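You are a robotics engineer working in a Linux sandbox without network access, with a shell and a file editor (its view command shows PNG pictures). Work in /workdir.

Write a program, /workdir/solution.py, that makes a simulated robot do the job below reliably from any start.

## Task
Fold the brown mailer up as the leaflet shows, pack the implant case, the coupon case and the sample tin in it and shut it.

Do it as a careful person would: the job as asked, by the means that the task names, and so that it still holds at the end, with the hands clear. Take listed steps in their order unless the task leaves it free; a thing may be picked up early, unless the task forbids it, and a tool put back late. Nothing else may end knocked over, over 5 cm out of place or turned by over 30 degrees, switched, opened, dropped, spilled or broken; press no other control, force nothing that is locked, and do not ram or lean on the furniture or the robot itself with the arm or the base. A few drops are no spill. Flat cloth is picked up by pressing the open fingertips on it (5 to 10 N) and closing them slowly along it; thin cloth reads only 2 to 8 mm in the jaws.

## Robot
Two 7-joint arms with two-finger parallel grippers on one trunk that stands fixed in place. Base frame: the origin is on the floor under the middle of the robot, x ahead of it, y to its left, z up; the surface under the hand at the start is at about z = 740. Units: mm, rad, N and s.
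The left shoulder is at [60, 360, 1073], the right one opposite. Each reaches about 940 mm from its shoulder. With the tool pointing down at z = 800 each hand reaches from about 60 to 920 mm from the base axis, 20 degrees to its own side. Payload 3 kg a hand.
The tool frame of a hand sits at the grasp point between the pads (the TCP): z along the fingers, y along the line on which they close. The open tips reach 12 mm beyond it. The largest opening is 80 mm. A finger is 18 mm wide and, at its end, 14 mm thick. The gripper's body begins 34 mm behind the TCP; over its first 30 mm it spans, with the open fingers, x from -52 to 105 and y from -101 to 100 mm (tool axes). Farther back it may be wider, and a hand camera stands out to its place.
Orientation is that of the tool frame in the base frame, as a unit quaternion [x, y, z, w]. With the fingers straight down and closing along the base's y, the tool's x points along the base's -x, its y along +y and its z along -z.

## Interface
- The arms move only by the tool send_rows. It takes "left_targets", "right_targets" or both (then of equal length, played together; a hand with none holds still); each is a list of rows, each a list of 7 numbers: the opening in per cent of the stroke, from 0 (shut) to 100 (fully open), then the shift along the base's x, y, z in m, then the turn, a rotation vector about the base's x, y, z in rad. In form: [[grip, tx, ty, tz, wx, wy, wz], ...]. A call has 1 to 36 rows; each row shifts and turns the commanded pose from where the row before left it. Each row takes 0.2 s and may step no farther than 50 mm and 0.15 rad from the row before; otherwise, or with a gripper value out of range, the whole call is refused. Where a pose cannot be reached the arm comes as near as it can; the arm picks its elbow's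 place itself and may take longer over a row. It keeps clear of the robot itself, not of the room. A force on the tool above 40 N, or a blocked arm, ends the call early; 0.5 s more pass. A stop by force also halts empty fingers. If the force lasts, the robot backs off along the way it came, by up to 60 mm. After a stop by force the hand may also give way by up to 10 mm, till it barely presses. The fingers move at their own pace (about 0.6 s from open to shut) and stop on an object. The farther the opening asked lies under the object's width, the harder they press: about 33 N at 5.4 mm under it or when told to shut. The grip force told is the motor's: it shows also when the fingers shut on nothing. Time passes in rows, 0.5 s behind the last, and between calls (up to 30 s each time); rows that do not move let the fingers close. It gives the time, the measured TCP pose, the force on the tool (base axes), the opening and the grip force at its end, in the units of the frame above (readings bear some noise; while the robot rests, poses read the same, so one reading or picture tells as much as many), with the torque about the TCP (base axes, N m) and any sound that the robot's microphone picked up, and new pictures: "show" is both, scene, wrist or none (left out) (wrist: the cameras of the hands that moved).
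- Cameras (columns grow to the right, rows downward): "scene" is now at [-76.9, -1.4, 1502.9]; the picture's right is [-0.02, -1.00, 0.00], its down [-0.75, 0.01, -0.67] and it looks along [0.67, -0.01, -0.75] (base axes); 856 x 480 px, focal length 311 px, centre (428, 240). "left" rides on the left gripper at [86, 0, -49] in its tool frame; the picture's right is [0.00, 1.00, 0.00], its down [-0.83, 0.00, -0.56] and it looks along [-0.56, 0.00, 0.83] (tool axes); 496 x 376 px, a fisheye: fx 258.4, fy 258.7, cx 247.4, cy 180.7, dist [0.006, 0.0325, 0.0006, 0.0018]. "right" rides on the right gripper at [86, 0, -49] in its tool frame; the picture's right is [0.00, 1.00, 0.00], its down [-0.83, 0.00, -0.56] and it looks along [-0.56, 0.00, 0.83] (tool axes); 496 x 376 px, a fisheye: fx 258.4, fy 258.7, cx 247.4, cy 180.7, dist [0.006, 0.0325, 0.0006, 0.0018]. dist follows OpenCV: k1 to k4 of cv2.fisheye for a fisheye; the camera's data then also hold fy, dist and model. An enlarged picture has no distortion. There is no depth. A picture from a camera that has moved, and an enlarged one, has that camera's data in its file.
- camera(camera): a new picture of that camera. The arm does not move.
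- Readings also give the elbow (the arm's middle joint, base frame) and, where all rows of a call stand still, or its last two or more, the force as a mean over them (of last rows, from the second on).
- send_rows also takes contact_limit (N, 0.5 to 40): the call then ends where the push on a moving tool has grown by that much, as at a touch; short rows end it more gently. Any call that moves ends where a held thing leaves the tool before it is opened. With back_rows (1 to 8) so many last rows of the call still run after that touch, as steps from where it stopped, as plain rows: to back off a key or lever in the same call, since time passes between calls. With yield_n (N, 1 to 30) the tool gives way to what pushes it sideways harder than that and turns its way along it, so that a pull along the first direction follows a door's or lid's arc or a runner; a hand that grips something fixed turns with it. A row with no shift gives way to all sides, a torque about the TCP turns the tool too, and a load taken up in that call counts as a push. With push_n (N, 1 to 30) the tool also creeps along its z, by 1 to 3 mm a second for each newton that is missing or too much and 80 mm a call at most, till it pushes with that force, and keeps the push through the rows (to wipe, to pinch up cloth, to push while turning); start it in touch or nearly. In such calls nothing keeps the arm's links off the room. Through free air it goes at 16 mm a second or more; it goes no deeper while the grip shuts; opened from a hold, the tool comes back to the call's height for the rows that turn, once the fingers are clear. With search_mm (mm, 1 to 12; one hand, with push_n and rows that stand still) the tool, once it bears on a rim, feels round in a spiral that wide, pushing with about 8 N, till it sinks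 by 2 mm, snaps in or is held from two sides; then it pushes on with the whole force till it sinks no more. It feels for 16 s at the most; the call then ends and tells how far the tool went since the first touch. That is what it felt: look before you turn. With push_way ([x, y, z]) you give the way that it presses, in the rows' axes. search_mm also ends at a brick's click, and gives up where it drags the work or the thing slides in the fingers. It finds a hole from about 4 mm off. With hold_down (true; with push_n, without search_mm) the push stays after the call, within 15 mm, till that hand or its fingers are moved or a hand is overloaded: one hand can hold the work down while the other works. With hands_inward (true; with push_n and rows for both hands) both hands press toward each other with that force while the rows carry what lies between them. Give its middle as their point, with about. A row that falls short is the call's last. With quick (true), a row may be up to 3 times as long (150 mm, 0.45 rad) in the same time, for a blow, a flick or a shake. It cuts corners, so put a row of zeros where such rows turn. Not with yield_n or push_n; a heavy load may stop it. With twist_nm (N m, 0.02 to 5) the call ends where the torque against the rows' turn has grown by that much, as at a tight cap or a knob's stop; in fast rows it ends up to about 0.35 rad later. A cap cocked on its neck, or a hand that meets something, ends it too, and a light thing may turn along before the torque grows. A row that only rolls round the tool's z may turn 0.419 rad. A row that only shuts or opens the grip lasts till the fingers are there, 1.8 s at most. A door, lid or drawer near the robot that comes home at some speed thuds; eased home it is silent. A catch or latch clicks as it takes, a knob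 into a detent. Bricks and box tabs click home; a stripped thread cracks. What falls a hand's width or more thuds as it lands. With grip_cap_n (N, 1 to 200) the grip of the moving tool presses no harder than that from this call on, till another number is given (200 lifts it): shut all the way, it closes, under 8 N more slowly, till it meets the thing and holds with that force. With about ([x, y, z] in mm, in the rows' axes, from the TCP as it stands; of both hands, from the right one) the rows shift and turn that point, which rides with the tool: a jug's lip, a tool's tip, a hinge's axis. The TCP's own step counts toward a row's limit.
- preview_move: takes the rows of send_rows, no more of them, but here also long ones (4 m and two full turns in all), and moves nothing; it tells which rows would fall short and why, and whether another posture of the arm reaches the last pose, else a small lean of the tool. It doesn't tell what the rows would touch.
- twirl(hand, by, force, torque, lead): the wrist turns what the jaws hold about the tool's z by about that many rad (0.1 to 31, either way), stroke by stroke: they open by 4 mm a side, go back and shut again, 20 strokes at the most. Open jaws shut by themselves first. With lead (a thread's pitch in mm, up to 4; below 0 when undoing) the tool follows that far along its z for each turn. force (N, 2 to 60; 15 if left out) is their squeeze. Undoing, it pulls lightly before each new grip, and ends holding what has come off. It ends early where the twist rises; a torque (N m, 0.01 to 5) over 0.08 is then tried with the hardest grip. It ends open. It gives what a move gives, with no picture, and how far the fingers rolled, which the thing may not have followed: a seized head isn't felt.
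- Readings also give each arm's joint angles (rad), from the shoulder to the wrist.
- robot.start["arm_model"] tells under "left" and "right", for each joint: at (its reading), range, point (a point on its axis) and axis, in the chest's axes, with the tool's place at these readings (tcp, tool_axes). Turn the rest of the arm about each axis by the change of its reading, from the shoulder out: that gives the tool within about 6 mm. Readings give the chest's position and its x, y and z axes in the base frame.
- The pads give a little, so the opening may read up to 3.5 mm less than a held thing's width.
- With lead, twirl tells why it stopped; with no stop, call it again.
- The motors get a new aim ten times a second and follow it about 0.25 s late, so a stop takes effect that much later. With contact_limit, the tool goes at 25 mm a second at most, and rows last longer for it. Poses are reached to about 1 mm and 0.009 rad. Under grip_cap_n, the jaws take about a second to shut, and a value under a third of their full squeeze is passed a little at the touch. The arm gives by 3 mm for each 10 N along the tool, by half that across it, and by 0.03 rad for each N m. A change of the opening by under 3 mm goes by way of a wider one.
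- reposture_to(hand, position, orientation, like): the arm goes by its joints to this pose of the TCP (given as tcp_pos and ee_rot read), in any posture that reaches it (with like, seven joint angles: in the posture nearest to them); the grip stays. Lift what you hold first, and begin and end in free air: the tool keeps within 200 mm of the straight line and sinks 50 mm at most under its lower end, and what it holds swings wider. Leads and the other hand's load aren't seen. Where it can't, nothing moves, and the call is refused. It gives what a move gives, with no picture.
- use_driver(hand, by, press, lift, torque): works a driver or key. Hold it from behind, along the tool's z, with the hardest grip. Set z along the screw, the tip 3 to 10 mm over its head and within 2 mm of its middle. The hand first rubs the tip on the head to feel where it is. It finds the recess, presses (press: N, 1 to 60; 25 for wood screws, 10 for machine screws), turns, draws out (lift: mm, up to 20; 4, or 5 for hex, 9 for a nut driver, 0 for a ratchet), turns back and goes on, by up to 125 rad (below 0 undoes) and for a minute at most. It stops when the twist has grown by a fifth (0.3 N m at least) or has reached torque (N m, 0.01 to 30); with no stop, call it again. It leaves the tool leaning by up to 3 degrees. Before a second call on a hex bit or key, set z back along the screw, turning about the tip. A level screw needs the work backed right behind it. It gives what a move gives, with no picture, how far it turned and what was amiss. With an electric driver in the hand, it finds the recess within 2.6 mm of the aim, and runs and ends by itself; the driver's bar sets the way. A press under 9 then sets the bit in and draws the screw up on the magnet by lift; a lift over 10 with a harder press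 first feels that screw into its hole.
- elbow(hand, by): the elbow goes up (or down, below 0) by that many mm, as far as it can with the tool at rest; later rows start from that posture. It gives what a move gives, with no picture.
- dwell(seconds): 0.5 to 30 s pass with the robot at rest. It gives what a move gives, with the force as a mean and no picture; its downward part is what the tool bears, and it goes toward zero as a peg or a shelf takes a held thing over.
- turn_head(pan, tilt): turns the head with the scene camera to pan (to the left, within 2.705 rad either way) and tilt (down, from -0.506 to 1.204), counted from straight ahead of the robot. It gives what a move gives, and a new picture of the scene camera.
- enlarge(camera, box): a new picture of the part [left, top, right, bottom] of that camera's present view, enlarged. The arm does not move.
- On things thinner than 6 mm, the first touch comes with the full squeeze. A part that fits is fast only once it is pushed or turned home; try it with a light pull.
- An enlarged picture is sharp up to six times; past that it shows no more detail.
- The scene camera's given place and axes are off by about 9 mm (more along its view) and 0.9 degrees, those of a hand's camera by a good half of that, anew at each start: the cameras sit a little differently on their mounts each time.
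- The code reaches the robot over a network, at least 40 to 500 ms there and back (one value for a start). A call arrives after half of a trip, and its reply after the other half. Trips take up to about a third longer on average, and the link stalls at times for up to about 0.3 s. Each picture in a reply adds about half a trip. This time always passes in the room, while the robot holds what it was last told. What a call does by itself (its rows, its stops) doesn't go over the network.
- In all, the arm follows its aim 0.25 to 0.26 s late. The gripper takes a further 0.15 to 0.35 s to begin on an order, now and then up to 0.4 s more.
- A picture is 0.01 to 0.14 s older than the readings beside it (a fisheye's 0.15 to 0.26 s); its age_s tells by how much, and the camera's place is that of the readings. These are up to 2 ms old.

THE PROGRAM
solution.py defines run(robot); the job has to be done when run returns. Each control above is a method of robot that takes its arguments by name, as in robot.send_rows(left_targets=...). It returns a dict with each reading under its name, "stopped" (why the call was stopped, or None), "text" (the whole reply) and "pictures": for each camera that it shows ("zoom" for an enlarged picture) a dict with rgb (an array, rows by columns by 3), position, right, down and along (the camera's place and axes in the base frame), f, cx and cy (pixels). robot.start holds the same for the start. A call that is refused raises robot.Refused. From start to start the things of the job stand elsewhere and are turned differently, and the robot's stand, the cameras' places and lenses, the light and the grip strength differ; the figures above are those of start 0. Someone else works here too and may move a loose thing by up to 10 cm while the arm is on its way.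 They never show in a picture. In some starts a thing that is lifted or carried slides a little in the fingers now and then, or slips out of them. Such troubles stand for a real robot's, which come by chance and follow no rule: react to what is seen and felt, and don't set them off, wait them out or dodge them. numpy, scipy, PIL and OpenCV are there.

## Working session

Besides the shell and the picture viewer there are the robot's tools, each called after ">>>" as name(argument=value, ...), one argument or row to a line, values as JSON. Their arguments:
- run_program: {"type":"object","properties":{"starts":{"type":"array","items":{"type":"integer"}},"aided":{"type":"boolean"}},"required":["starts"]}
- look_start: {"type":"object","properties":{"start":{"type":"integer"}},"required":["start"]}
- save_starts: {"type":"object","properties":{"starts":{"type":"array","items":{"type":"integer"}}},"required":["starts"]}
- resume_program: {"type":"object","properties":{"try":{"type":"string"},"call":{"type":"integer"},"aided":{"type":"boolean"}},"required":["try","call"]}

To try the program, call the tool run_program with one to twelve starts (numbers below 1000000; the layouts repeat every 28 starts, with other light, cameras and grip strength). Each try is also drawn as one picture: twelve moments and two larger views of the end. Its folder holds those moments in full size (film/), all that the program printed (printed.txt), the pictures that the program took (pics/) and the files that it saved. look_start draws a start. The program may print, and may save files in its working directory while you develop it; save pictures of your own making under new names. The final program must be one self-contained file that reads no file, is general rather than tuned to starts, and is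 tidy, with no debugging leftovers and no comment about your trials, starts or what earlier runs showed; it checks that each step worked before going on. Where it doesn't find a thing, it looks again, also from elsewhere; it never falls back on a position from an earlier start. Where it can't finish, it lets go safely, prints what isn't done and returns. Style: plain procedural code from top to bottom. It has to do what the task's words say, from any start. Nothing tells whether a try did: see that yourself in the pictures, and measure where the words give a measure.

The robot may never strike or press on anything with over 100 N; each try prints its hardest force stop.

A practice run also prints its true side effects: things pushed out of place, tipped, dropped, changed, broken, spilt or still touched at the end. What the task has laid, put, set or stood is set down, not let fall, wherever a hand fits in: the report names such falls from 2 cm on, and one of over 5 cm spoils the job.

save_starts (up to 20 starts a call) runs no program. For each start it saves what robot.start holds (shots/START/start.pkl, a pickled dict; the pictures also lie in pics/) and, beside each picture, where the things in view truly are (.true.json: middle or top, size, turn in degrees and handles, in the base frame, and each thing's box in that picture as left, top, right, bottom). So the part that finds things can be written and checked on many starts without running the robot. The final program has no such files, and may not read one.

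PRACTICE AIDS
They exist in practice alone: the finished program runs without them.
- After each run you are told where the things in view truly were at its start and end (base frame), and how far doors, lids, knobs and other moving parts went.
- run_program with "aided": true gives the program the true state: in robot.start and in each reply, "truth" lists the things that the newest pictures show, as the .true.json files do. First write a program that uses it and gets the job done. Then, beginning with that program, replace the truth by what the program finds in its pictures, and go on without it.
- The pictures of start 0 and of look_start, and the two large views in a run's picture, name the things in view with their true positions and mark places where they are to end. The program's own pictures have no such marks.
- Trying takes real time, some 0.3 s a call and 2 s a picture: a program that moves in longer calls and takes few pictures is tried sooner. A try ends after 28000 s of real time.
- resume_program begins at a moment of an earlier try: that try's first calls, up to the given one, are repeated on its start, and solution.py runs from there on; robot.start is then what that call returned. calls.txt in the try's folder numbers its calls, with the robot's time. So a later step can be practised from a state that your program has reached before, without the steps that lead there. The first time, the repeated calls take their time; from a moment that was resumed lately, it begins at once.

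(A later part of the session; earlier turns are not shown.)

>>> resume_program(
  try="092_start0",
  call=359,
  aided=true,
)

```text
start 0: the program ran to its end; ended at 828 s after 31 calls; force stops 4, the hardest at 46 N; side effects: coupon case was let fall 5 cm into its place; picture: runs/100_start0/film.png
truly, at the start (base frame, mm): brown mailer middle [605.0, -52.0, 741.0], turned -137.0 degrees; implant case middle [514.0, 335.0, 749.0], turned -148.0 degrees; brown mailer inside top [608.0, -55.0, 743.0], turned -137.0 degrees; coupon case middle [526.0, -368.0, 748.0], turned -28.0 degrees; sample tin middle [550.0, -275.0, 749.0], turned -90.0 degrees; brown mailer left front ear middle [631.0, 87.0, 741.0], turned to -0.0 degrees (shut 90.0, open 0.0); brown mailer front wall middle [547.0, 11.0, 741.0], turned to 0.0 degrees (shut 90.0, open 0.0); brown mailer left outer wall middle [699.0, 35.0, 741.0], turned to -0.0 degrees (shut 90.0, open 0.0); brown mailer left wall top middle [727.0, 61.0, 741.0], turned to -0.0 degrees (shut 90.0, open 0.0); brown mailer right lid wing middle [642.0, -249.0, 741.0], turned to 0.0 degrees (shut 90.0, open 0.0); brown mailer left inner wall middle [754.0, 86.0, 741.0], turned to -0.0 degrees (shut 90.0, open 0.0); brown mailer right back ear middle [580.0, -190.0, 741.0], turned to 0.0 degrees (shut 90.0, open 0.0); brown mailer right front ear middle [465.0, -66.0, 741.0], turned to -0.0 degrees (shut 90.0, open 0.0); brown mailer left back ear middle [746.0, -37.0, 741.0], turned to 0.0 degrees (shut 90.0, open 0.0); brown mailer tuck flap middle [776.0, -236.0, 741.0], turned to -0.0 degrees (shut 90.0, open 0.0); brown mailer lid middle [721.0, -177.0, 741.0], turned to -0.0 degrees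 (shut 90.0, open 0.0)
truly, at the end (base frame, mm): brown mailer middle [499.0, -13.0, 741.0], turned -97.0 degrees; implant case middle [514.0, 44.0, 770.0], turned 158.0 degrees; brown mailer inside top [503.0, -14.0, 743.0], turned -97.0 degrees; coupon case middle [503.0, -12.0, 751.0], turned -1.0 degrees; sample tin middle [478.0, 36.0, 768.0], turned -27.0 degrees; brown mailer right wall top middle [483.0, -151.0, 797.0], turned to 50.8 degrees (shut 90.0, open 0.0); brown mailer right inner wall middle [487.0, -119.0, 812.0], turned to 59.6 degrees (shut 90.0, open 0.0); brown mailer right lid wing middle [590.0, -132.0, 832.0], turned to 0.3 degrees (shut 90.0, open 0.0); brown mailer right outer wall middle [485.0, -129.0, 768.0], turned to 48.8 degrees (shut 90.0, open 0.0); brown mailer right front ear middle [456.0, -100.0, 777.0], turned to 86.3 degrees (shut 90.0, open 0.0); brown mailer left wall top middle [510.0, 76.0, 811.0], turned to 88.2 degrees (shut 90.0, open 0.0); brown mailer left front ear middle [477.0, 80.0, 777.0], turned to 89.4 degrees (shut 90.0, open 0.0); brown mailer left outer wall middle [510.0, 80.0, 776.0], turned to 89.5 degrees (shut 90.0, open 0.0); brown mailer left inner wall middle [509.0, 72.0, 777.0], turned to 91.2 degrees (shut 90.0, open 0.0); brown mailer left lid wing middle [616.0, 81.0, 832.0], turned to -1.3 degrees (shut 90.0, open 0.0); brown mailer left back ear middle [543.0, 72.0, 777.0], turned to 89.4 degrees (shut 90.0, open 0.0)
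truly, parts that move: brown mailer left front ear turns from 90 (shut) to 0 (open) degrees: -0 at the start, -22.5 to 172 on the way, 89.4 at the end; brown mailer front wall turns from 90 (shut) to 0 (open) degrees: 0 at the start, 0 to 147.1 on the way, 83 at the end; brown mailer left outer wall turns from 90 (shut) to 0 (open) degrees: -0 at the start, -1.8 to 90.3 on the way, 89.5 at the end; brown mailer left wall top turns from 90 (shut) to 0 (open) degrees: -0 at the start, -0.5 to 92.5 on the way, 88.2 at the end; brown mailer right lid wing turns from 90 (shut) to 0 (open) degrees: 0 at the start, -0.1 to 0.3 on the way, 0.3 at the end; brown mailer left inner wall turns from 90 (shut) to 0 (open) degrees: -0 at the start, -0 to 109.7 on the way, 91.2 at the end; brown mailer right back ear turns from 90 (shut) to 0 (open) degrees: 0 at the start, 0 to 0 on the way, 0 at the end; brown mailer right front ear turns from 90 (shut) to 0 (open) degrees: -0 at the start, -22.5 to 172 on the way, 86.3 at the end
the left hand found no way to its place
shut wR=0.3(z835) wL=-1.3(z835)
dwell, slow lift wR=0.3(z832) wL=-1.3(z831)
later wR=0.3(z832) wL=-1.3(z831)
15 N wR=0.3(z832) wL=-1.3(z832)
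The mailer is folded, packed and shut.
```

```bash
cd /workdir; ls; wc -l src/*.py; cat mk; cat ed.py; cat src/a_base.py
```

```text
dev
ed.py
last.sh
lg
mk
mk.py
mk.sh
mont.py
pics
rect.py
runs
shots
show.py
sm
solution.py
src
start0
vp.py
  464 src/a_base.py
  279 src/b_vision.py
  247 src/c_items.py
  518 src/d_steps.py
   61 src/e_run.py
   85 src/hook.py
   19 src/t1.py
 1673 total
#!/bin/sh
cd /workdir; A="$*" python3 - < mk.py
A,B,C,D,E_='/workdir/src/a_base.py','/workdir/src/b_vision.py','/workdir/src/c_items.py','/workdir/src/d_steps.py','/workdir/src/e_run.py'
def sub(f, a, b, n=1):
    s=open(f).read(); assert s.count(a)>=1, (f,a); assert n==0 or s.count(a)==n,(f,a,s.count(a)); open(f,'w').write(s.replace(a,b))
def redef(f, name, text):
    """replace the top-level function name by text"""
    import re
    s=open(f).read(); i=s.index('def %s('%name); m=re.search(r'\n\n\n(?=\S)|\n*\Z', s[i:]); open(f,'w').write(s[:i]+text.strip('\n')+s[i+m.start():])
"""Fold the brown mailer, pack the two cases and the tin in it, and shut it.

Lengths are in mm and angles in degrees. The box frame stands on the table under the middle of
the mailer's base: u to the right, v toward the lid, z up. A fold angle is 0 where the card is flat.
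A pose of a hand is (position, rotation, opening in mm or None, longest step per row).
"""
import re

import cv2
import numpy as np
from scipy.optimize import least_squares
from scipy.spatial.transform import Rotation as Rot

TABLE = 740.0           # height of the table top
TIP = 12.3              # from the TCP to the fingertips
TRAVEL = 240.0          # height over the table at which a hand changes its posture
SIDE = {'left': -1, 'right': 1}
OTHER = {'left': 'right', 'right': 'left'}
DOWN = Rot.from_quat([0, 1, 0, 0])
ITEMS = {'implant case': (82, 54, 18), 'coupon case': (66, 44, 17), 'sample tin': (52, 52, 18)}

S = {}                  # the robot, its last readings and what has been measured of the room
BOX = {}                # the mailer: x, y, yaw and the fold angle of each panel


class Trouble(Exception):
    """A step did not come out as it should."""


def require(condition, complaint):
    if not condition:
        raise Trouble(complaint)


def vec(*values):
    return np.array(values, float)


def cos(angle):
    return np.cos(np.radians(angle))


def sin(angle):
    return np.sin(np.radians(angle))


def spin(axis, angle):
    return Rot.from_euler(axis, angle, degrees=True)


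def rodrigues(axis, radians):
    x, y, z = axis
    cross = np.array([[0, -z, y], [z, 0, -x], [-y, x, 0]])
    return np.eye(3) + np.sin(radians) * cross + (1 - np.cos(radians)) * cross @ cross


# ---------------------------------------------------------------- the mailer's shape

def rectangle(u0, u1, v0, v1):
    return [(u0, v0), (u1, v0), (u1, v1), (u0, v1)]


def cut_panels():
    """Each panel of the flat blank: its parent, a point and the axis of its crease, its outline."""
    tuck = [(76.7, 220), (76.7, 262), (74, 272), (67, 279.3), (57, 282)]
    ear = [(90, 54), (137.4, 54), (137.4, 103), (113, 117), (90, 118)]
    wing = [(82, 122), (100, 125), (116, 133), (131, 146), (142.3, 163), (142.3, 192), (82, 212.5)]
    inner = [(169.3, -48.3), (236, -45.5), (236, 45.5), (169.3, 48.3)]
    panels = {'base': (None, None, None, rectangle(-93.5, 93.5, -51.5, 51.5)),
              'front': ('base', (0, -51.5), (-1, 0), rectangle(-90, 90, -120.5, -51.5)),
              'back': ('base', (0, 51.5), (1, 0), rectangle(-90, 90, 51.5, 120.5)),
              'lid': ('back', (0, 120.5), (1, 0), rectangle(-82, 82, 120.5, 220)),
              'tuck': ('lid', (0, 220), (1, 0), tuck + [(-u, v) for u, v in tuck[::-1]])}
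    for side, s in SIDE.items():
        for name, parent, crease, outline in (
                ('front ear', 'front', 90, [(u, -v) for u, v in ear]),
                ('back ear', 'back', 90, ear),
                ('wing', 'lid', 82, wing),
                ('wall', 'base', 93.5, rectangle(93.5, 162.5, -52.5, 52.5)),
                ('strip', side + ' wall', 162.5, rectangle(162.5, 169.3, -50, 50)),
                ('inner wall', side + ' strip', 169.3, inner)):
            panels[f'{side} {name}'] = parent, (s * crease, 0), (0, -s), [(s * u, v) for u, v in outline]
    return panels


PANELS = cut_panels()
FOLDS = list(PANELS)[1:]


def frames(angles):
    """For each panel, the rotation and shift that take it from the flat blank to its folded place."""
    out = {'base': (np.eye(3), np.zeros(3))}
    for name in FOLDS:
        parent, point, axis, _ = PANELS[name]
        fold, point = rodrigues((*axis, 0), np.radians(angles.get(name, 0))), vec(*point, 1.5)
        rotation, shift = out[parent]
        out[name] = rotation @ fold, shift + rotation @ (point - fold @ point)
    return out


def on_panel(name, u, v, angles, depth=1.5):
    """Where a point of the flat blank lies in the box frame; depth 0 is the card's outer face."""
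    rotation, shift = frames(angles)[name]
    return rotation @ vec(u, v, depth) + shift


def heading():
    return spin('z', BOX['yaw'])


def world(u, v, z):
    return vec(BOX['x'], BOX['y'], TABLE) + heading().apply([u, v, z])


def in_box(point):
    return heading().inv().apply(point - world(0, 0, 0))


# ---------------------------------------------------------------- the arms' postures

def read_arm_models(start):
    chest, origin = np.array(start['chest axes']).T, vec(*start['chest position'])
    S['arm'] = {}
    for hand in SIDE:
        model = start['arm_model'][hand]
        axes = np.array(model['axis']) @ chest.T
        S['arm'][hand] = {'at': vec(*model['at']), 'range': np.array(model['range']),
                          'points': np.array(model['point']) @ chest.T + origin,
                          'axes': axes / np.linalg.norm(axes, axis=1)[:, None],
                          'tcp': chest @ model['tcp'] + origin,
                          'tool': chest @ np.array(model['tool_axes']).T}


def forward(hand, joints):
    """The joints' points and axes and the tool's place and axes at these joint angles."""
    arm = S['arm'][hand]
    rotation, shift, points, axes = np.eye(3), np.zeros(3), [], []
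    for point, axis, change in zip(arm['points'], arm['axes'], joints - arm['at']):
        points.append(rotation @ point + shift)
        axes.append(rotation @ axis)
        turn = rodrigues(axis, change)
        rotation, shift = rotation @ turn, shift + rotation @ (point - turn @ point)
    return np.array(points), np.array(axes), rotation @ arm['tcp'] + shift, rotation @ arm['tool']


def inverse(hand, position, rotation, joints, swivel=None):
    """Joint angles for a pose, or None: with the elbow swung outward by swivel, else the nearest ones."""
    low, high = S['arm'][hand]['range'].T
    for _ in range(40):
        points, axes, tcp, tool_axes = forward(hand, joints)
        error = np.r_[(position - tcp) / 300, Rot.from_matrix(rotation.as_matrix() @ tool_axes.T).as_rotvec()]
        jacobian = np.vstack([np.cross(axes, tcp - points).T / 300, axes.T])
        if swivel is not None:
            line = (points[4] - points[0]) / np.linalg.norm(points[4] - points[0])
            level = np.cross([0, 0, 1], line) / np.hypot(*line[:2])
            elbow = points[3] - points[0]
            out, up = -SIDE[hand] * level, np.cross(line, level)
            a, b = elbow @ out, elbow @ up
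            swing = np.cross(axes[:3], elbow) @ (b * out - a * up) / (a * a + b * b)
            error = np.r_[error, np.radians(swivel) - np.arctan2(a, b)]
            jacobian = np.vstack([jacobian, np.r_[swing, 0, 0, 0, 0]])
        if np.abs(error).max() < 2e-3:
            return joints
        change = jacobian.T @ np.linalg.solve(jacobian @ jacobian.T + 1e-3 * np.eye(len(error)), error)
        joints = np.clip(joints + change / max(1, 4 * np.abs(change).max()), low, high)
    return None


def arm_links(hand, joints):
    """The arm from the shoulder to the gripper as rods (end, end, radius); the third is the wrist's side plate."""
    points, axes, tcp, tool_axes = forward(hand, joints)
    back, inward, halfway = -tool_axes[:, 2], SIDE[hand] * axes[5], (points[3] + points[4]) / 2
    return [(points[1], points[3], 65), (points[3], points[4], 58), (halfway + 35 * inward, points[4] + 80 * inward, 52),
            (points[4], tcp + 207 * back, 56), (tcp + 250 * back, tcp + 135 * back, 50)]


def room_between(hand, joints):
    """How far an arm in this posture stays from the other arm."""
    mine, others = (np.array([[*point, radius] for a, b, radius in links for point in np.linspace(a, b, 8)])
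                    for links in (arm_links(hand, joints), arm_links(OTHER[hand], vec(*reading(OTHER[hand], 'joint angles')))))
    return (np.linalg.norm(mine[:, None, :3] - others[:, :3], axis=2) - mine[:, 3:] - others[:, 3]).min()


def strain(hand, joints):
    """How near a posture is to the joints' ends, to a straight wrist and to the other arm."""
    if joints is None:
        return 2
    low, high = S['arm'][hand]['range'].T
    cramp = np.maximum(0, 0.6 - np.minimum(joints - low, high - joints))
    return 4 * cramp @ cramp + 2 * max(0, 0.3 - joints[5]) + max(0, 60 - room_between(hand, joints)) / 40


def postures(hand, position, rotation, later):
    """Postures that reach a pose; first those with the least strain there and in the poses that come later."""
    found = []
    for swivel in range(-20, 60, 10):
        for tilt, roll in ((0.3, -2.4), (0.3, -0.8), (0.3, 0.8), (-0.4, -2), (-0.4, 0.4)):
            q = inverse(hand, position, rotation, vec(0.2, tilt, 0.7 * tilt, 2.0, 0, 1.0, roll), swivel)
            if q is None or any(np.abs(q - known).max() < 0.1 for _, known in found):
                continue
            chain = [q]
            for p in later:
                chain.append(None if chain[-1] is None else inverse(hand, *p[:2], chain[-1]))
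            cost = ((swivel - 25) / 60) ** 2 + 0.05 * (q[0] ** 2 + q[2] ** 2 + q[4] ** 2)
            found.append((cost + max(strain(hand, joints) for joints in chain), q))
    return [q for _, q in sorted(found, key=lambda entry: entry[0])]


# ---------------------------------------------------------------- moving the hands

def call(control, **arguments):
    reply = getattr(S['robot'], control)(**arguments)
    if 'left_tcp_pos' in reply:
        S['reply'] = reply
    return reply


def reading(hand, name):
    return S['reply'][f'{hand}_{name}']


def measured(hand):
    return vec(*reading(hand, 'tcp_pos')), Rot.from_quat(reading(hand, 'ee_rot'))


def force(hand):
    return heading().inv().apply(reading(hand, 'contact_force'))


def width(hand):
    return reading(hand, 'grip_width')


def tip_height(hand):
    position, rotation = measured(hand)
    return position[2] + rotation.apply([0, 0, TIP])[2] - TABLE


def take_aim_from_readings(hand):
    """The commanded pose is the measured one less what the arm gives under its load."""
    position, rotation = measured(hand)
    load, axis = vec(*reading(hand, 'contact_force')), rotation.apply([0, 0, 1])
    if np.linalg.norm(load) >= 2:
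        position = position - 0.15 * (load + axis * (load @ axis))
    S['aim'][hand] = position, rotation


def pose(position, rotation, opening=None):
    return position, rotation, opening, 45


def here(hand, opening=None):
    return pose(*S['aim'][hand], opening)


def paced(step, *poses):
    return [(*p[:3], step) for p in poses]


def opened(p, opening):
    return p[0], p[1], opening, p[3]


def shifted(p, u=0, v=0, z=0):
    return (p[0] + heading().apply([u, v, z]), *p[1:])


def drawn_back(p, distance):
    return (p[0] - p[1].apply([0, 0, distance]), *p[1:])


def swung(p, point, axis, angle):
    """The pose turned about an axis through a point, both in the box frame."""
    turn, centre = Rot.from_rotvec(np.radians(angle) * heading().apply(axis)), world(*point)
    return (centre + turn.apply(p[0] - centre), turn * p[1], *p[2:])


def tool(camera=-90, lean_u=0, lean_v=0):
    """Fingers down, the hand camera toward an azimuth of the box frame, the wrist leaning along u and v."""
    return heading() * spin('x', -lean_v) * spin('y', lean_u) * spin('z', camera - 180) * DOWN


def side_tool(hand, lean_out=0, lean_v=0):
    """Fingers down and closing along v, the camera on the hand's own side."""
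    return tool(0 if hand == 'right' else 180, SIDE[hand] * lean_out, lean_v)


def tips_at(point, rotation, opening=None):
    """The pose that puts the middle between the fingertips at a point of the box frame."""
    return pose(world(*point) - rotation.apply([0, 0, TIP]), rotation, opening)


def pad_at(point, rotation, toward, depth, opening=80):
    """The pose in which the finger on the side `toward` touches a point, depth from its tip."""
    side = np.sign(rotation.apply([0, 1, 0]) @ heading().apply([*toward, 0]))
    return pose(world(*point) - rotation.apply([0, side * opening / 2, TIP - depth]), rotation, opening)


def clearance(p):
    """How high over the table the gripper's body stays in a pose."""
    corners = [(x, y, -34) for x in (-25, 25) for y in (-101, 101)] + [(105, -21, -35), (105, 21, -35)]
    return (p[0] + p[1].apply(corners))[:, 2].min() - TABLE


def cut_into_rows(hand, poses):
    rows, (position, rotation) = [], S['aim'][hand]
    for goal, goal_rotation, opening, step in poses:
        turn = (goal_rotation * rotation.inv()).as_rotvec()
        count = max(1, int(np.ceil(max(np.linalg.norm(goal - position) / step, np.linalg.norm(turn) / 0.14))))
        for share in np.arange(1, count + 1) / count:
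            rows.append((position + (goal - position) * share, Rot.from_rotvec(turn * share) * rotation, opening))
        position, rotation = goal, goal_rotation
    return rows


def play(paths, **options):
    """Take one hand or both through their poses. Returns the last reply."""
    paths = {hand: cut_into_rows(hand, poses) for hand, poses in paths.items()}
    total, done = max(map(len, paths.values())), 0
    while done < total:
        count, targets = min(36, total - done), {}
        for hand, path in paths.items():
            rows = targets[hand + '_targets'] = []
            for index in range(done, done + count):
                position, rotation, opening = path[min(index, len(path) - 1)]
                if opening is not None:
                    S['opening'][hand] = float(np.clip(opening, 0, 80))
                last, last_rotation = S['aim'][hand]
                rows.append([S['opening'][hand] / 0.8, *((position - last) / 1000).tolist(),
                             *(rotation * last_rotation.inv()).as_rotvec().tolist()])
                S['aim'][hand] = position, rotation
        reply = call('send_rows', **targets, **options)
        for hand in paths:
            astray = np.linalg.norm(measured(hand)[0] - S['aim'][hand][0]) > 12
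            if reply['stopped'] or 'push_n' in options or 'out of reach' in reply['text'] or astray:
                take_aim_from_readings(hand)
        if reply['stopped'] and 'left the tool' in reply['text'] and not S['carrying']:
            row = re.search(r'stopped in row (\d+)', reply['text'])
            done += int(row.group(1)) if row else count
            continue
        if reply['stopped'] and 'contact_limit' in options:
            break
        if reply['stopped']:
            S['holds'] = {hand: hold and 'slack' for hand, hold in S['holds'].items()}
        require(not reply['stopped'], f"a move was stopped: {reply['stopped']}")
        short = re.findall(r'row (\d+): [^;]*; short by ([\d.]+) mm and ([\d.]+) rad', reply['text'])
        if 'out of reach' in reply['text']:
            require(short and all(float(mm) < 7 and float(rad) < 0.06 for _, mm, rad in short), 'a pose was out of reach')
            count = min(int(row) for row, _, _ in short)
        done += count
    return reply


def move(hand, poses, **options):
    return play({hand: poses}, **options)


def grip(hand, opening, rows=4):
    return move(hand, [here(hand, opening)] * rows)


def lifted(hand, height):
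    """The path straight up to a height of the TCP over the table."""
    return paced(30, shifted(here(hand), z=max(0, TABLE + height - S['aim'][hand][0][2])))


def try_move(hand, poses):
    try:
        move(hand, poses)
    except Trouble:
        return False
    return True


def rise(hand):
    """Go up to the height for travelling. A cramped arm raises its elbow, and then slants ahead and to its own side."""
    for slant in (0, 0, 50, 70):
        (x, y, z), rotation = S['aim'][hand]
        if z > TABLE + TRAVEL - 15:
            return
        if not try_move(hand, paced(30, pose(vec(x + slant, y - SIDE[hand] * slant, TABLE + TRAVEL), rotation))):
            raise_elbow(hand, 100)


def raise_elbow(hand, by):
    try:
        call('elbow', hand=hand, by=by)
    except S['robot'].Refused:
        pass
    take_aim_from_readings(hand)


def travel(hand, goal, aside=0, later=()):
    """Rise, go to a place over a pose in a posture that also suits the later poses, and return the path down.

    The place lies by aside toward the hand's own side, and farther if the other arm is in the way.
    """
    if S['holds'][hand]:
        let_go(hand)
    rise(hand)
    x, y, z = goal[0]
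    for offset in (aside, aside + 70):
        position, rotation = vec(x, y - SIDE[hand] * offset, max(z, TABLE + TRAVEL)), goal[1]
        for like in [{'like': q.tolist()} for q in postures(hand, position, rotation, [goal, *later])[:3]] + [{}]:
            try:
                call('reposture_to', hand=hand, position=position.tolist(), orientation=rotation.as_quat().tolist(), **like)
            except S['robot'].Refused:
                continue
            if np.linalg.norm(measured(hand)[0] - position) < 8:
                S['aim'][hand] = position, rotation
                return [here(hand, goal[2])] * 2 + paced(35, goal)
            take_aim_from_readings(hand)
    raise Trouble(f'the {hand} hand found no way to its place')


def push_down(hand, newtons, **options):
    for _ in range(4):
        move(hand, [here(hand)] * 5, push_n=newtons, push_way=[0, 0, -1], **options)
        if force(hand)[2] > 0.6 * newtons:
            return
    raise Trouble(f'the {hand} hand found nothing to press on')


def hold_down(hand, newtons, touching=False):
    if not touching:
        push_down(hand, 3)
    push_down(hand, newtons, hold_down=True)


def ease(hand, newtons=1):
    move(hand, [here(hand)] * 4, push_n=newtons, push_way=[0, 0, -1])


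def let_go(hand):
    """End a press or a pinch without dragging what the fingers touch."""
    S['holds'][hand] = None
    if force(hand)[2] > 4:
        ease(hand)
    if width(hand) > 1.5 and reading(hand, 'finger_force') > 5:
        grip(hand, width(hand) + 25)
    if tip_height(hand) < 110:
        try_move(hand, [shifted(here(hand), z=z) for z in (1.5, 4.5, 12.5)])


def rest(hand):
    """Put a hand where it hides nothing on the table."""
    place = vec(430, -SIDE[hand] * 400, TABLE + TRAVEL + 20)
    if np.linalg.norm(measured(hand)[0] - place) > 8:
        let_go(hand)
        travel(hand, pose(place, DOWN))


def rest_both(keep=()):
    """Take the free hand away first and then the one that holds, unless its hold is one to keep."""
    first, second = sorted(SIDE, key=lambda name: S['holds'][name] is not None)
    try:
        rest(first)
    except Trouble:
        rest(second)
        rest(first)
    if S['holds'][second] not in keep:
        rest(second)
```

```bash
cd /workdir; cat src/b_vision.py
```

```text
# ---------------------------------------------------------------- the cameras

def take(camera, reply):
    return dict(reply['pictures'][camera], camera='scene' if camera == 'zoom' else camera)


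def mounted(picture, fix=None):
    """The camera's true place and axes; fix is its mount's shift (mm) and turn (mrad) in its own axes."""
    fix = S['mount'][picture['camera']] if fix is None else fix
    axes = np.array([picture['right'], picture['down'], picture['along']]).T
    return picture['position'] + axes @ fix[:3], axes @ Rot.from_rotvec(fix[3:] / 1000).as_matrix()


def project(picture, points, fix=None):
    origin, axes = mounted(picture, fix)
    x, y, z = np.moveaxis((points - origin) @ axes, -1, 0)
    scale = 1 / np.maximum(z, 1)
    if picture.get('model') == 'fisheye':
        radius = np.hypot(x, y) + 1e-9
        angle = np.minimum(np.arctan2(radius, z), 1.5)
        scale = angle * np.polyval([*picture['dist'][::-1], 1], angle ** 2) / radius
    return np.stack([picture['cx'] + picture['f'] * x * scale,
                     picture['cy'] + picture.get('fy', picture['f']) * y * scale], -1)


def sample(image, pixels):
    return cv2.remap(image, pixels.astype(np.float32), None, cv2.INTER_LINEAR)


def close_up(points, margin):
    """An enlarged picture of the scene camera that takes in these points."""
    scene = S['scene']
    size = vec(*scene['rgb'].shape[1::-1])
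    pixels = project(scene, np.array(points))
    span = np.ptp(pixels, axis=0) + 2 * margin * scene['f'] / 900
    span = size * min(0.99, max(span / size))
    corner = np.clip((pixels.min(0) + pixels.max(0) - span) / 2, 0, size - span)
    return take('zoom', call('enlarge', camera='scene', box=[int(n) for n in (*corner, *(corner + span))]))


def hand_view(hand, path=()):
    return take(hand, move(hand, list(path) + [(list(path) or [here(hand)])[-1]], show='wrist'))


def tints(picture):
    """How much redder and how much greener than blue each pixel is, against the table's grey."""
    colour = np.log(cv2.GaussianBlur(picture['rgb'].astype(np.float32), (0, 0), 0.7) + 4)
    red, green = colour[..., 0] - colour[..., 2], colour[..., 1] - colour[..., 2]
    pale = colour[..., 1] > np.median(colour[..., 1]) - 0.2
    counts, edges = np.histogram(red[pale], 38, (-0.4, 0.36))
    grey = pale & (np.abs(red - edges[np.convolve(counts, [1, 2, 1], 'same').argmax()] - 0.01) < 0.05)
    return red - np.median(red[grey]), green - np.median(green[grey])


def brownness(picture):
    """Above 0 where the picture shows card."""
    red, green = tints(picture)
    return np.minimum(red - 0.27, 3 * green - 0.6 * red)


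def fill_hull(image, pixels):
    hull = cv2.convexHull(np.round(np.clip(pixels, -9000, 9000) * 8).astype(np.int32))
    cv2.fillConvexPoly(image, hull, 1, shift=3)


def block(xs, ys, zs):
    return np.array([(x, y, z) for x in xs for y in ys for z in zs], float)


def hidden(picture):
    """The pixels that the robot's arms and hands may cover."""
    mask = np.zeros(picture['rgb'].shape[:2], np.uint8)
    ball = block(*[(-1, 0, 1)] * 3)
    ball /= np.maximum(1, np.linalg.norm(ball, axis=1))[:, None]
    for hand in SIDE:
        position, rotation = measured(hand)
        jaw = width(hand) / 2
        parts = [block((-12, 12), (s * (jaw - 3), s * (jaw + 22)), (15,)) for s in (-1, 1)]
        parts = [np.vstack([part, part * (1.2, 1, 0) + (0, np.sign(part[-1, 1]) * 4, -36)]) for part in parts]
        if picture['camera'] != hand:
            parts += [block((-27, 34), (-106, 106), (-110, -31)), block((-58, 0), (-32, 32), (-112, -50)),
                      block((20, 116), (-28, 28), (-112, -26))]
        parts = [position + rotation.apply(part) for part in parts]
        if picture['camera'] == 'scene':
            (elbow, wrist, thickness), *links = arm_links(hand, vec(*reading(hand, 'joint angles')))[1:]
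            for a, b, radius in [(elbow + 0.3 * (wrist - elbow), wrist, thickness), *links]:
                parts.append(np.vstack([a + (radius + 10) * ball, b + (radius + 10) * ball]))
        for part in parts:
            fill_hull(mask, project(picture, part))
    return mask > 0


def ground(centre, half, height, pitch=1.0):
    """A level grid of points; rows run along x and columns along y."""
    xs, ys = (np.arange(c - h, c + h, pitch) for c, h in zip(centre, np.broadcast_to(half, 2)))
    return np.stack(np.broadcast_arrays(xs[:, None], ys, TABLE + height), -1)


# ---------------------------------------------------------------- measuring the mailer

def rim_points():
    """Points along each panel's outline, on both faces, and the next point of each."""
    points, following, start = {}, [], 0
    for name, (_, _, _, outline) in PANELS.items():
        corners = np.array(outline, float)
        loop = np.vstack([np.linspace(a, b, int(np.linalg.norm(b - a) / 5) + 1, endpoint=False)
                          for a, b in zip(corners, np.roll(corners, -1, 0))])
        points[name] = np.vstack([np.c_[loop, np.full(len(loop), depth)] for depth in (0, 3)])
        for _ in range(2):
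            following += list(start + np.roll(np.arange(len(loop)), -1))
            start += len(loop)
    return points, np.array(following)


RIMS, FOLLOWING = rim_points()
RIM_ENDS = np.cumsum([len(RIMS[name]) for name in PANELS])[:-1]


def card_points(box):
    """Points on the card's edges. A mailer that is tipped lies on its back wall."""
    points = np.vstack([RIMS[name] @ rotation.T + shift for name, (rotation, shift) in frames(box).items()])
    if box.get('tipped'):
        points = (points - (0, 51.5, 1.5)) @ rodrigues((1, 0, 0), np.radians(box['back'])) + (0, 51.5, 1.5)
    return points @ rodrigues((0, 0, 1), np.radians(box['yaw'])).T + (box['x'], box['y'], TABLE)


def card_pixels(picture, box):
    """The keys 0 to 5 of box, where present, add to the camera's mount."""
    fix = S['mount'][picture['camera']] + [box.get(k, 0) for k in range(6)]
    return project(picture, card_points(box), fix)


def silhouette(pixels, shape, scale=1.0):
    mask = np.zeros((int(shape[0] * scale), int(shape[1] * scale)), np.uint8)
    for panel in np.split((pixels + 0.5) * scale - 0.5, RIM_ENDS):
        fill_hull(mask, panel)
    return mask


def match_outline(picture, brown, covered, box, reach):
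    """Pair points of the model's outline with the nearest border of the card across it."""
    pixels = card_pixels(picture, box)
    along = pixels[FOLLOWING] - pixels
    middle = pixels + along / 2
    normal = along[:, ::-1] * (1, -1) / (np.linalg.norm(along, axis=1)[:, None] + 1e-9)
    model = silhouette(pixels, brown.shape, 3)
    across = sample(model, 3 * (middle[:, None] + normal[:, None] * vec(-2.5, -0.8, 0.8, 2.5)[:, None]) + 1)
    outward = (across[:, 1] > 0) & ~across[:, 2:].any(1)
    inward = (across[:, 2] > 0) & ~across[:, :2].any(1)
    normal[inward] *= -1
    framed = np.all((middle > 6) & (middle < vec(*brown.shape[::-1]) - 7), axis=1)
    index = np.flatnonzero((outward | inward) & framed & (sample(covered, middle[:, None])[:, 0] == 0))
    require(len(index) > 20, 'the mailer is hidden')
    offsets = np.arange(-reach, reach + 3.01, 0.5)
    rays = middle[index, None] + normal[index, None] * offsets[:, None]
    profile = sample(brown, rays)
    outside = np.lib.stride_tricks.sliding_window_view(profile[:, 1:] <= 0, 6, axis=1).all(2)
    border = (profile[:, :-6] > 0) & outside & (sample(covered, rays[:, :-6]) == 0)
    nearest = np.where(border, np.abs(offsets[:-6]), 999).argmin(1)
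    rows = np.flatnonzero(border.any(1))
    inner, outer = profile[rows, nearest[rows]], profile[rows, nearest[rows] + 1]
    found = middle[index[rows]] + normal[index[rows]] * (offsets[nearest[rows]] + 0.5 * inner / (inner - outer))[:, None]
    return index[rows], found, normal[index[rows]], len(index)


def misfit(picture, box, matches):
    index, found, normal, _ = matches
    pixels = card_pixels(picture, box)
    return np.sum(((pixels[index] + pixels[FOLLOWING[index]]) / 2 - found) * normal, axis=1)


def fit_roughly(picture, brown, covered, box, spread):
    """Vary one value at a time until the model covers the card in the picture."""
    card, unseen = (cv2.resize(np.float32(m), None, fx=0.25, fy=0.25, interpolation=cv2.INTER_AREA)
                    for m in (brown > 0, covered))
    best = dict(box)

    def cost(guess):
        wrong = np.abs(silhouette(card_pixels(picture, guess), brown.shape, 0.25) - card) * (1 - unseen)
        return wrong.sum() + 4 * sum(((guess[k] - box[k]) / spread[k]) ** 2 for k in spread)

    lowest = cost(best)
    for stride in (1.5, 0.8, 0.4, 0.2):
        for key in spread:
            for change in (stride * spread[key], -stride * spread[key]):
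                while (trial := cost({**best, key: best[key] + change})) < lowest:
                    best[key], lowest = best[key] + change, trial
    return best


def fit_card(picture, box, spread):
    """Fit the values named in spread. Returns them, the share of the outline that fits, and the matches."""
    brown, covered = brownness(picture), hidden(picture).astype(np.uint8)
    keys, sigma = list(spread), vec(*spread.values())
    start = vec(*(box[k] for k in keys))
    box = fit_roughly(picture, brown, covered, box, spread)
    for reach in (14, 10, 7, 5, 4, 3, 3):
        matches = match_outline(picture, brown, covered, box, reach)
        error = misfit(picture, box, matches)
        slopes = np.stack([(misfit(picture, {**box, k: box[k] + 0.1}, matches) - error) * 10 for k in keys], 1)
        weight = 0.2 / (1 + (4 * error / reach) ** 2)
        drift = vec(*(box[k] for k in keys)) - start
        change = np.linalg.solve(slopes.T * weight @ slopes + np.diag(sigma ** -2),
                                 -slopes.T @ (weight * error) - drift / sigma ** 2)
        box.update(zip(keys, start + drift + change))
    return box, np.sum(np.abs(misfit(picture, box, matches)) < 1.5) / matches[3], matches


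def look(expected=None):
    """Measure the mailer anew; expected gives a guess for the folds that have just been worked."""
    BOX.update(expected or {})
    folds = {k: 12 if k in (expected or {}) else 3 for k in FOLDS if BOX[k] or k in (expected or {})}
    for margin, doubt, tipped in ((35, 1, False), (130, 2.5, False), (130, 2.5, True)):
        picture = close_up(card_points(BOX), margin)
        spread = {'x': 6 * doubt ** 2, 'y': 6 * doubt ** 2, 'yaw': 2.5 * doubt, **{k: s * doubt for k, s in folds.items()}}
        box, share, _ = fit_card(picture, {**BOX, 'tipped': tipped}, spread)
        if share > 0.6:
            BOX.update({key: box[key] for key in spread})
            return picture
    raise Trouble('the mailer does not look as it should')


def find_blank(picture):
    """Find the flat blank anywhere on the table."""
    grid = ground((550, 0), (450, 600), 2, 4)
    card = (sample(brownness(picture), project(picture, grid)) > 0).astype(np.uint8)
    count, labels, stats, _ = cv2.connectedComponentsWithStats(card)
    require(count > 1 and stats[1:, 4].max() * 16 > 50000, 'no blank is to be seen')
    card = labels == 1 + stats[1:, 4].argmax()
    best = None
    for yaw in range(-270, 90, 4):
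        box = {**dict.fromkeys(FOLDS, 0), 'x': 550, 'y': 0, 'yaw': yaw}
        model = silhouette((card_points(box) - grid[0, 0])[:, 1::-1] / 4, card.shape) > 0
        shift = np.argwhere(card).mean(0) - np.argwhere(model).mean(0)
        wrong = np.sum(np.roll(model, np.round(shift).astype(int), (0, 1)) != card)
        if best is None or wrong < best[0]:
            best = wrong, {**box, 'x': 550 + 4 * shift[0], 'y': 4 * shift[1]}
    box, share, _ = fit_card(picture, best[1], {'x': 10, 'y': 10, 'yaw': 3})
    require(share > 0.3, 'the blank is not clearly seen')
    BOX.update(box)


def calibrate():
    """Find how the cameras sit on their mounts from several views of the flat blank."""
    loose = dict(enumerate((6, 6, 6, 10, 10, 10)))
    views = []

    def add(picture):
        _, share, matches = fit_card(picture, {**BOX, **dict.fromkeys(loose, 0)},
                                     {'x': 12, 'y': 12, 'yaw': 2, **loose})
        require(share > 0.6, 'a view of the blank is unclear')
        views.append((picture, matches))

    for hand, azimuths in (('left', (100, 240)), ('right', (-100,))):
        for azimuth in azimuths:
            place = world(0, 40, 250) + 110 * vec(cos(azimuth), sin(azimuth), 0)
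            place[0] = min(place[0], 600)
            travel(hand, pose(place, spin('z', azimuth - 180) * DOWN))
            add(hand_view(hand))
        rest(hand)
    add(close_up(card_points(BOX), 40))
    cameras = list(S['mount'])

    def errors(values):
        mounts = dict(zip(cameras, values[3:].reshape(3, 6)))
        out = [values[3:] / np.tile([4, 4, 4, 8, 8, 8], 3) * 1.5]
        for picture, matches in views:
            change = mounts[picture['camera']] - S['mount'][picture['camera']]
            out.append(misfit(picture, {**dict(zip(('x', 'y', 'yaw'), values)), **dict(enumerate(change))}, matches))
        return np.concatenate(out)

    fit = least_squares(errors, np.r_[BOX['x'], BOX['y'], BOX['yaw'], np.zeros(18)], loss='soft_l1')
    mounts = fit.x[3:].reshape(3, 6)
    require(np.median(np.abs(fit.fun)) < 0.8 and np.abs(mounts[:, :3]).max() < 25, 'the views do not agree')
    S['mount'] = dict(zip(cameras, mounts))
    BOX.update(zip(('x', 'y', 'yaw'), fit.x))
    return [picture for picture, _ in views]
```

```bash
cd /workdir; cat src/c_items.py
```

```text
# ---------------------------------------------------------------- measuring the table and the things to pack

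def find_edge(pictures):
    """The x of the table's near edge, from hand cameras that look down from over the table."""
    found = []
    for picture in pictures:
        origin, _ = mounted(picture)
        grid = ground(((origin[0] + 170) / 2, BOX['y']), ((origin[0] - 170) / 2, 260), 0)
        pixels = project(picture, grid)
        light = sample(picture['rgb'].astype(np.float32).mean(2), pixels)
        card = sample(np.float32((brownness(picture) > 0) | hidden(picture)), pixels) > 0
        spoilt = cv2.dilate(np.uint8(card | (light == 0)), np.ones((15, 15), np.uint8)) > 0
        light = cv2.GaussianBlur(light / np.percentile(light[~spoilt], 90), (0, 0), 1.5)
        ahead = np.roll(light, -5, axis=0)
        step = np.where(spoilt | (ahead < 0.8), 0, cv2.Sobel(light, cv2.CV_32F, 0, 1) / 8)
        found += list(grid[step.argmax(0), 0, 0][step.max(0) > 0.025])
    require(len(found) > 80, "the table's edge is not seen")
    found = np.array(found)
    crowd = (np.abs(found[:, None] - found) < 3).sum(1)
    return found[np.abs(found - found[crowd.argmax()]) < 3].mean()


def item_colour(picture, name):
    """The pixels that have the colour of a case, or of the red band on the tin's label."""
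    red, green = tints(picture)
    if name == 'implant case':
        return (red < -0.35) & (green < -0.05)
    if name == 'coupon case':
        return (green - red > 0.28) & (green > -0.03)
    return (red > 0.12) & (red - green > 0.7 * red)


def fit_case(points, name, origin, level):
    """Fit a case to the points of its colour, laid out at the height of its top."""
    length, breadth, height = ITEMS[name]
    ways = np.c_[cos(np.arange(0, 360, 10)), sin(np.arange(0, 360, 10))]
    reach = (points @ ways.T).max(0)
    shrink = 1 - height / (origin[2] - TABLE - level + height)
    middle, best = (points.min(0) + points.max(0)) / 2, None
    for yaw in range(180):
        top = middle + spin('z', yaw).apply(block((2 - length / 2, length / 2 - 2), (2 - breadth / 2, breadth / 2 - 2), (0,)))[:, :2]
        corners = np.vstack([top, origin[:2] + (top - origin[:2]) * shrink])
        gap = reach - 2 - (corners @ ways.T).max(0)
        shift = 2 * gap @ ways / len(ways)
        error = np.hypot(np.std(gap - ways @ shift), gap.mean() / 2)
        if best is None or error < best[0]:
            best = error, vec(*(middle + shift), yaw)
    return best


def fit_tin(points, picture, level):
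    """The red band lies off the tin's middle; the printed part of the label shows which way."""
    middle, size, yaw = cv2.minAreaRect(points.astype(np.float32))
    if size[0] < size[1]:
        size, yaw = size[::-1], yaw + 90
    light = picture['rgb'].astype(np.float32).mean(2)
    contrast = []
    for side in (-1, 1):
        patch = spin('z', yaw).apply(block(np.arange(-13, 14), side * np.arange(6, 13), (0,))) + (*middle, TABLE + level)
        contrast.append(np.percentile(sample(light, project(picture, patch[None])), 85))
    side = 1 if contrast[1] > contrast[0] else -1
    error = np.hypot(size[0] - 33, size[1] - 7) / 3
    return error, vec(*(middle + side * 8.5 * vec(-sin(yaw), cos(yaw))), yaw)


def find_item(picture, name, centre=(550, 0), half=(400, 640), floor=0):
    """Where a thing lies (x, y, yaw of its length), or None if the picture does not show it whole."""
    level = floor + ITEMS[name][2]
    grid = ground(centre, half, level)
    mask = np.uint8(sample(np.float32(item_colour(picture, name)), project(picture, grid)) > 0.5)
    count, labels, stats, _ = cv2.connectedComponentsWithStats(cv2.dilate(mask, np.ones((7, 7), np.uint8)))
    fits = []
    for label in range(1, count):
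        if 150 < stats[label, 4] < 9000:
            points = grid[(labels == label) & (mask > 0)][:, :2]
            fits.append(fit_tin(points, picture, level) if name == 'sample tin'
                        else fit_case(points, name, mounted(picture)[0], level))
    error, place = min(fits, key=lambda fit: fit[0], default=(99, None))
    return place if error < 3 else None


def survey():
    """Look over the working part of the table and note where the things lie. Returns those seen."""
    picture = close_up([(S['edge'], -560, TABLE), (S['edge'], 560, TABLE), (S['edge'] + 480, 0, TABLE)], 0)
    seen = {name: place for name in ITEMS if name not in S['packed'] and (place := find_item(picture, name)) is not None}
    S['items'].update(seen)
    S['survey'] = picture
    return seen


def locate(name):
    """Find a thing on the table: with the scene camera, else with each hand's camera in turn."""
    rest_both()
    if name in survey():
        return
    for hand in sorted(SIDE, key=lambda side: SIDE[side] * S['items'].get(name, (0, 0))[1]):
        for x, y in ((170, 430), (170, 200), (380, 400), (380, 150)):
            travel(hand, pose(vec(min(S['edge'] + x, 700), -SIDE[hand] * y, TABLE + 300), DOWN))
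            place = find_item(hand_view(hand), name)
            if place is not None:
                S['items'][name] = place
                return
        rest(hand)
    raise Trouble(f'the {name} is not to be seen')


# ---------------------------------------------------------------- handling the things to pack

GRIP_DEPTH = 10         # how far the fingertips reach down a thing's sides


def lean_from_shoulder(hand, name, turn):
    """How far a hand leans along and across a thing so near its shoulder that the arm would be cramped."""
    away = S['items'][name][:2] - S['arm'][hand]['points'][0][:2]
    lean = np.clip((325 - np.linalg.norm(away)) / 3.8, 0, 22)
    return spin('z', -turn).apply([*away, 0])[:2] * lean / np.linalg.norm(away)


def turn_across(hand, name):
    """The turn from DOWN in which a hand closes across a thing's breadth with the most room."""
    place, shoulder = S['items'][name], S['arm'][hand]['points'][0][:2]
    others = [other[:2] for key, other in S['items'].items() if key != name and key not in S['packed']]
    others += list(card_points(BOX)[::4, :2])
    middle = np.degrees(np.arctan2(*(place[:2] - shoulder)[::-1])) + 45

    def cost(turn):
        camera, *ends = place[:2] + spin('z', turn).apply([(-116, 0, 0), (0, 105, 0), (0, -105, 0)])[:, :2]
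        fingers = [place[:2] + 0.45 * (end - place[:2]) for end in ends]
        return (((turn - middle) / 130) ** 4 + abs(turn) / 300 + max(0, 165 - distances([camera, *ends], shoulder).min()) / 15
                + max(0, 70 - min(distances(others, finger).min() for finger in fingers)) / 10
                + abs(lean_from_shoulder(hand, name, turn)[1]) / 8 + 5 * sum(abs(turn - bad) < 40 for bad in S['bad turns']))

    turns = np.arange(0, 360, 30) if name == 'sample tin' else place[2] + vec(0, 180)
    return min((turns - middle + 180) % 360 - 180 + middle, key=cost)


def over_item(hand, name, height):
    """The open hand with its fingertips at a height over a thing's top. Low down it leans little across the thing."""
    turn, limit = turn_across(hand, name), 8.5 + height / 4
    along, across = lean_from_shoulder(hand, name, turn)
    rotation = spin('z', turn) * spin('y', along) * spin('x', -np.clip(across, -limit, limit)) * DOWN
    return pose(vec(*S['items'][name][:2], TABLE + ITEMS[name][2] + height) - rotation.apply([0, 0, TIP]), rotation, 80)


def lies_under(hand, name, height):
    """Bring the open hand over a thing and tell whether its camera shows the thing where it was."""
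    place, over = S['items'][name], over_item(hand, name, height)
    position, rotation = measured(hand)
    near = np.linalg.norm(position - over[0]) < 130 and (rotation * over[1].inv()).magnitude() < 0.8
    if not try_move(hand, paced(20, over) if near else travel(hand, over)):
        S['bad turns'].append(turn_across(hand, name))
        return False
    seen = find_item(hand_view(hand), name, place[:2], 170)
    if seen is not None and np.linalg.norm(seen[:2] - place[:2]) < 6 and (
            name == 'sample tin' or abs(sin(seen[2] - place[2])) < 0.1):
        return True
    if seen is not None:
        S['items'][name] = seen
    elif height > 40:
        locate(name)
    return False


def pick(name):
    """Take a thing by its top and lift it a little. Returns the hand."""
    locate(name)
    S['bad turns'] = []
    for _ in range(8):
        hand = 'left' if S['items'][name][1] > 0 else 'right'
        rest(OTHER[hand])
        if lies_under(hand, name, 43) and lies_under(hand, name, 8):
            if not move(hand, paced(5, over_item(hand, name, -GRIP_DEPTH)), contact_limit=6)['stopped']:
                grip(hand, 0)
                if is_held(hand, name):
                    S['carrying'] = hand
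                    carry(name, paced(8, shifted(here(hand), z=25)))
                    return hand
                grip(hand, 80)
        if tip_height(hand) < 55:
            try_move(hand, lifted(hand, 73))
    raise Trouble(f'the hand did not get hold of the {name}')


def is_held(hand, name):
    return abs(width(hand) - ITEMS[name][1] + 1) < 4


def carry(name, path):
    hand = S['carrying']
    move(hand, path)
    require(is_held(hand, name), f'the {name} is not in the fingers')


def carry_low(name, spot, turn):
    """Carry a thing just over the table to a spot, and turn it there from the way it was picked."""
    hand = S['carrying']
    position = vec(*spot[:2], S['aim'][hand][0][2])
    turns = np.linspace(turn_across(hand, name), turn, 4)
    carry(name, paced(20, *(pose(position, spin('z', angle) * DOWN) for angle in turns)))


def set_down(hand, goal, play_mm=25):
    """Lower what the hand holds until it bears or the goal is reached, and let go."""
    move(hand, paced(4, goal), contact_limit=4)
    S['carrying'] = None
    grip(hand, width(hand) + play_mm, 3)


def distances(points, place):
    return np.linalg.norm(np.array(points)[:, :2] - place[:2], axis=1)


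def free_spot(name, needed):
    """A bare place on the table near a thing, off the ground that is needed and away from the others."""
    picture, place = S['survey'], S['items'][name]
    light = np.log(cv2.GaussianBlur(picture['rgb'].astype(np.float32), (0, 0), 1.5) + 4)
    others = [other for key, other in S['items'].items() if key != name]
    spots = []
    for spot in block(np.arange(max(S['edge'] + 80, 400), 700, 20), np.sign(place[1]) * np.arange(270, 436, 15), (0,)):
        patch = sample(light, project(picture, ground(spot[:2], 55, 0, 4)))
        roughness = max(np.abs(np.diff(patch, axis=axis)).max() for axis in (0, 1))
        if distances(needed, spot).min() > np.hypot(*ITEMS[name][:2]) / 2 + 35 and distances(others, spot).min() > 115:
            spots.append((np.linalg.norm(spot[:2] - place[:2]) + 3000 * max(0, roughness - 0.06), *spot[:2]))
    require(spots, f'there is no free place for the {name}')
    return min(spots)[1:]


def make_room(needed):
    """Set aside each thing that lies on the ground marked by these points."""
    survey()
    for _ in range(6):
        names = [name for name, place in S['items'].items()
                 if distances(needed, place).min() < np.hypot(*ITEMS[name][:2]) / 2 + 12]
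        if not names:
            return
        name = max(names, key=lambda key: abs(S['items'][key][1]))
        hand = pick(name)
        spot, height = free_spot(name, needed), TABLE + ITEMS[name][2] - GRIP_DEPTH + TIP
        carry_low(name, spot, 0)
        carry(name, [pose(vec(*spot, height + 10), DOWN)])
        set_down(hand, pose(vec(*spot, height - 1), DOWN))
        S['items'][name] = vec(*spot, 0)
        rest(hand)
        survey()
    raise Trouble('things still lie in the way')
```

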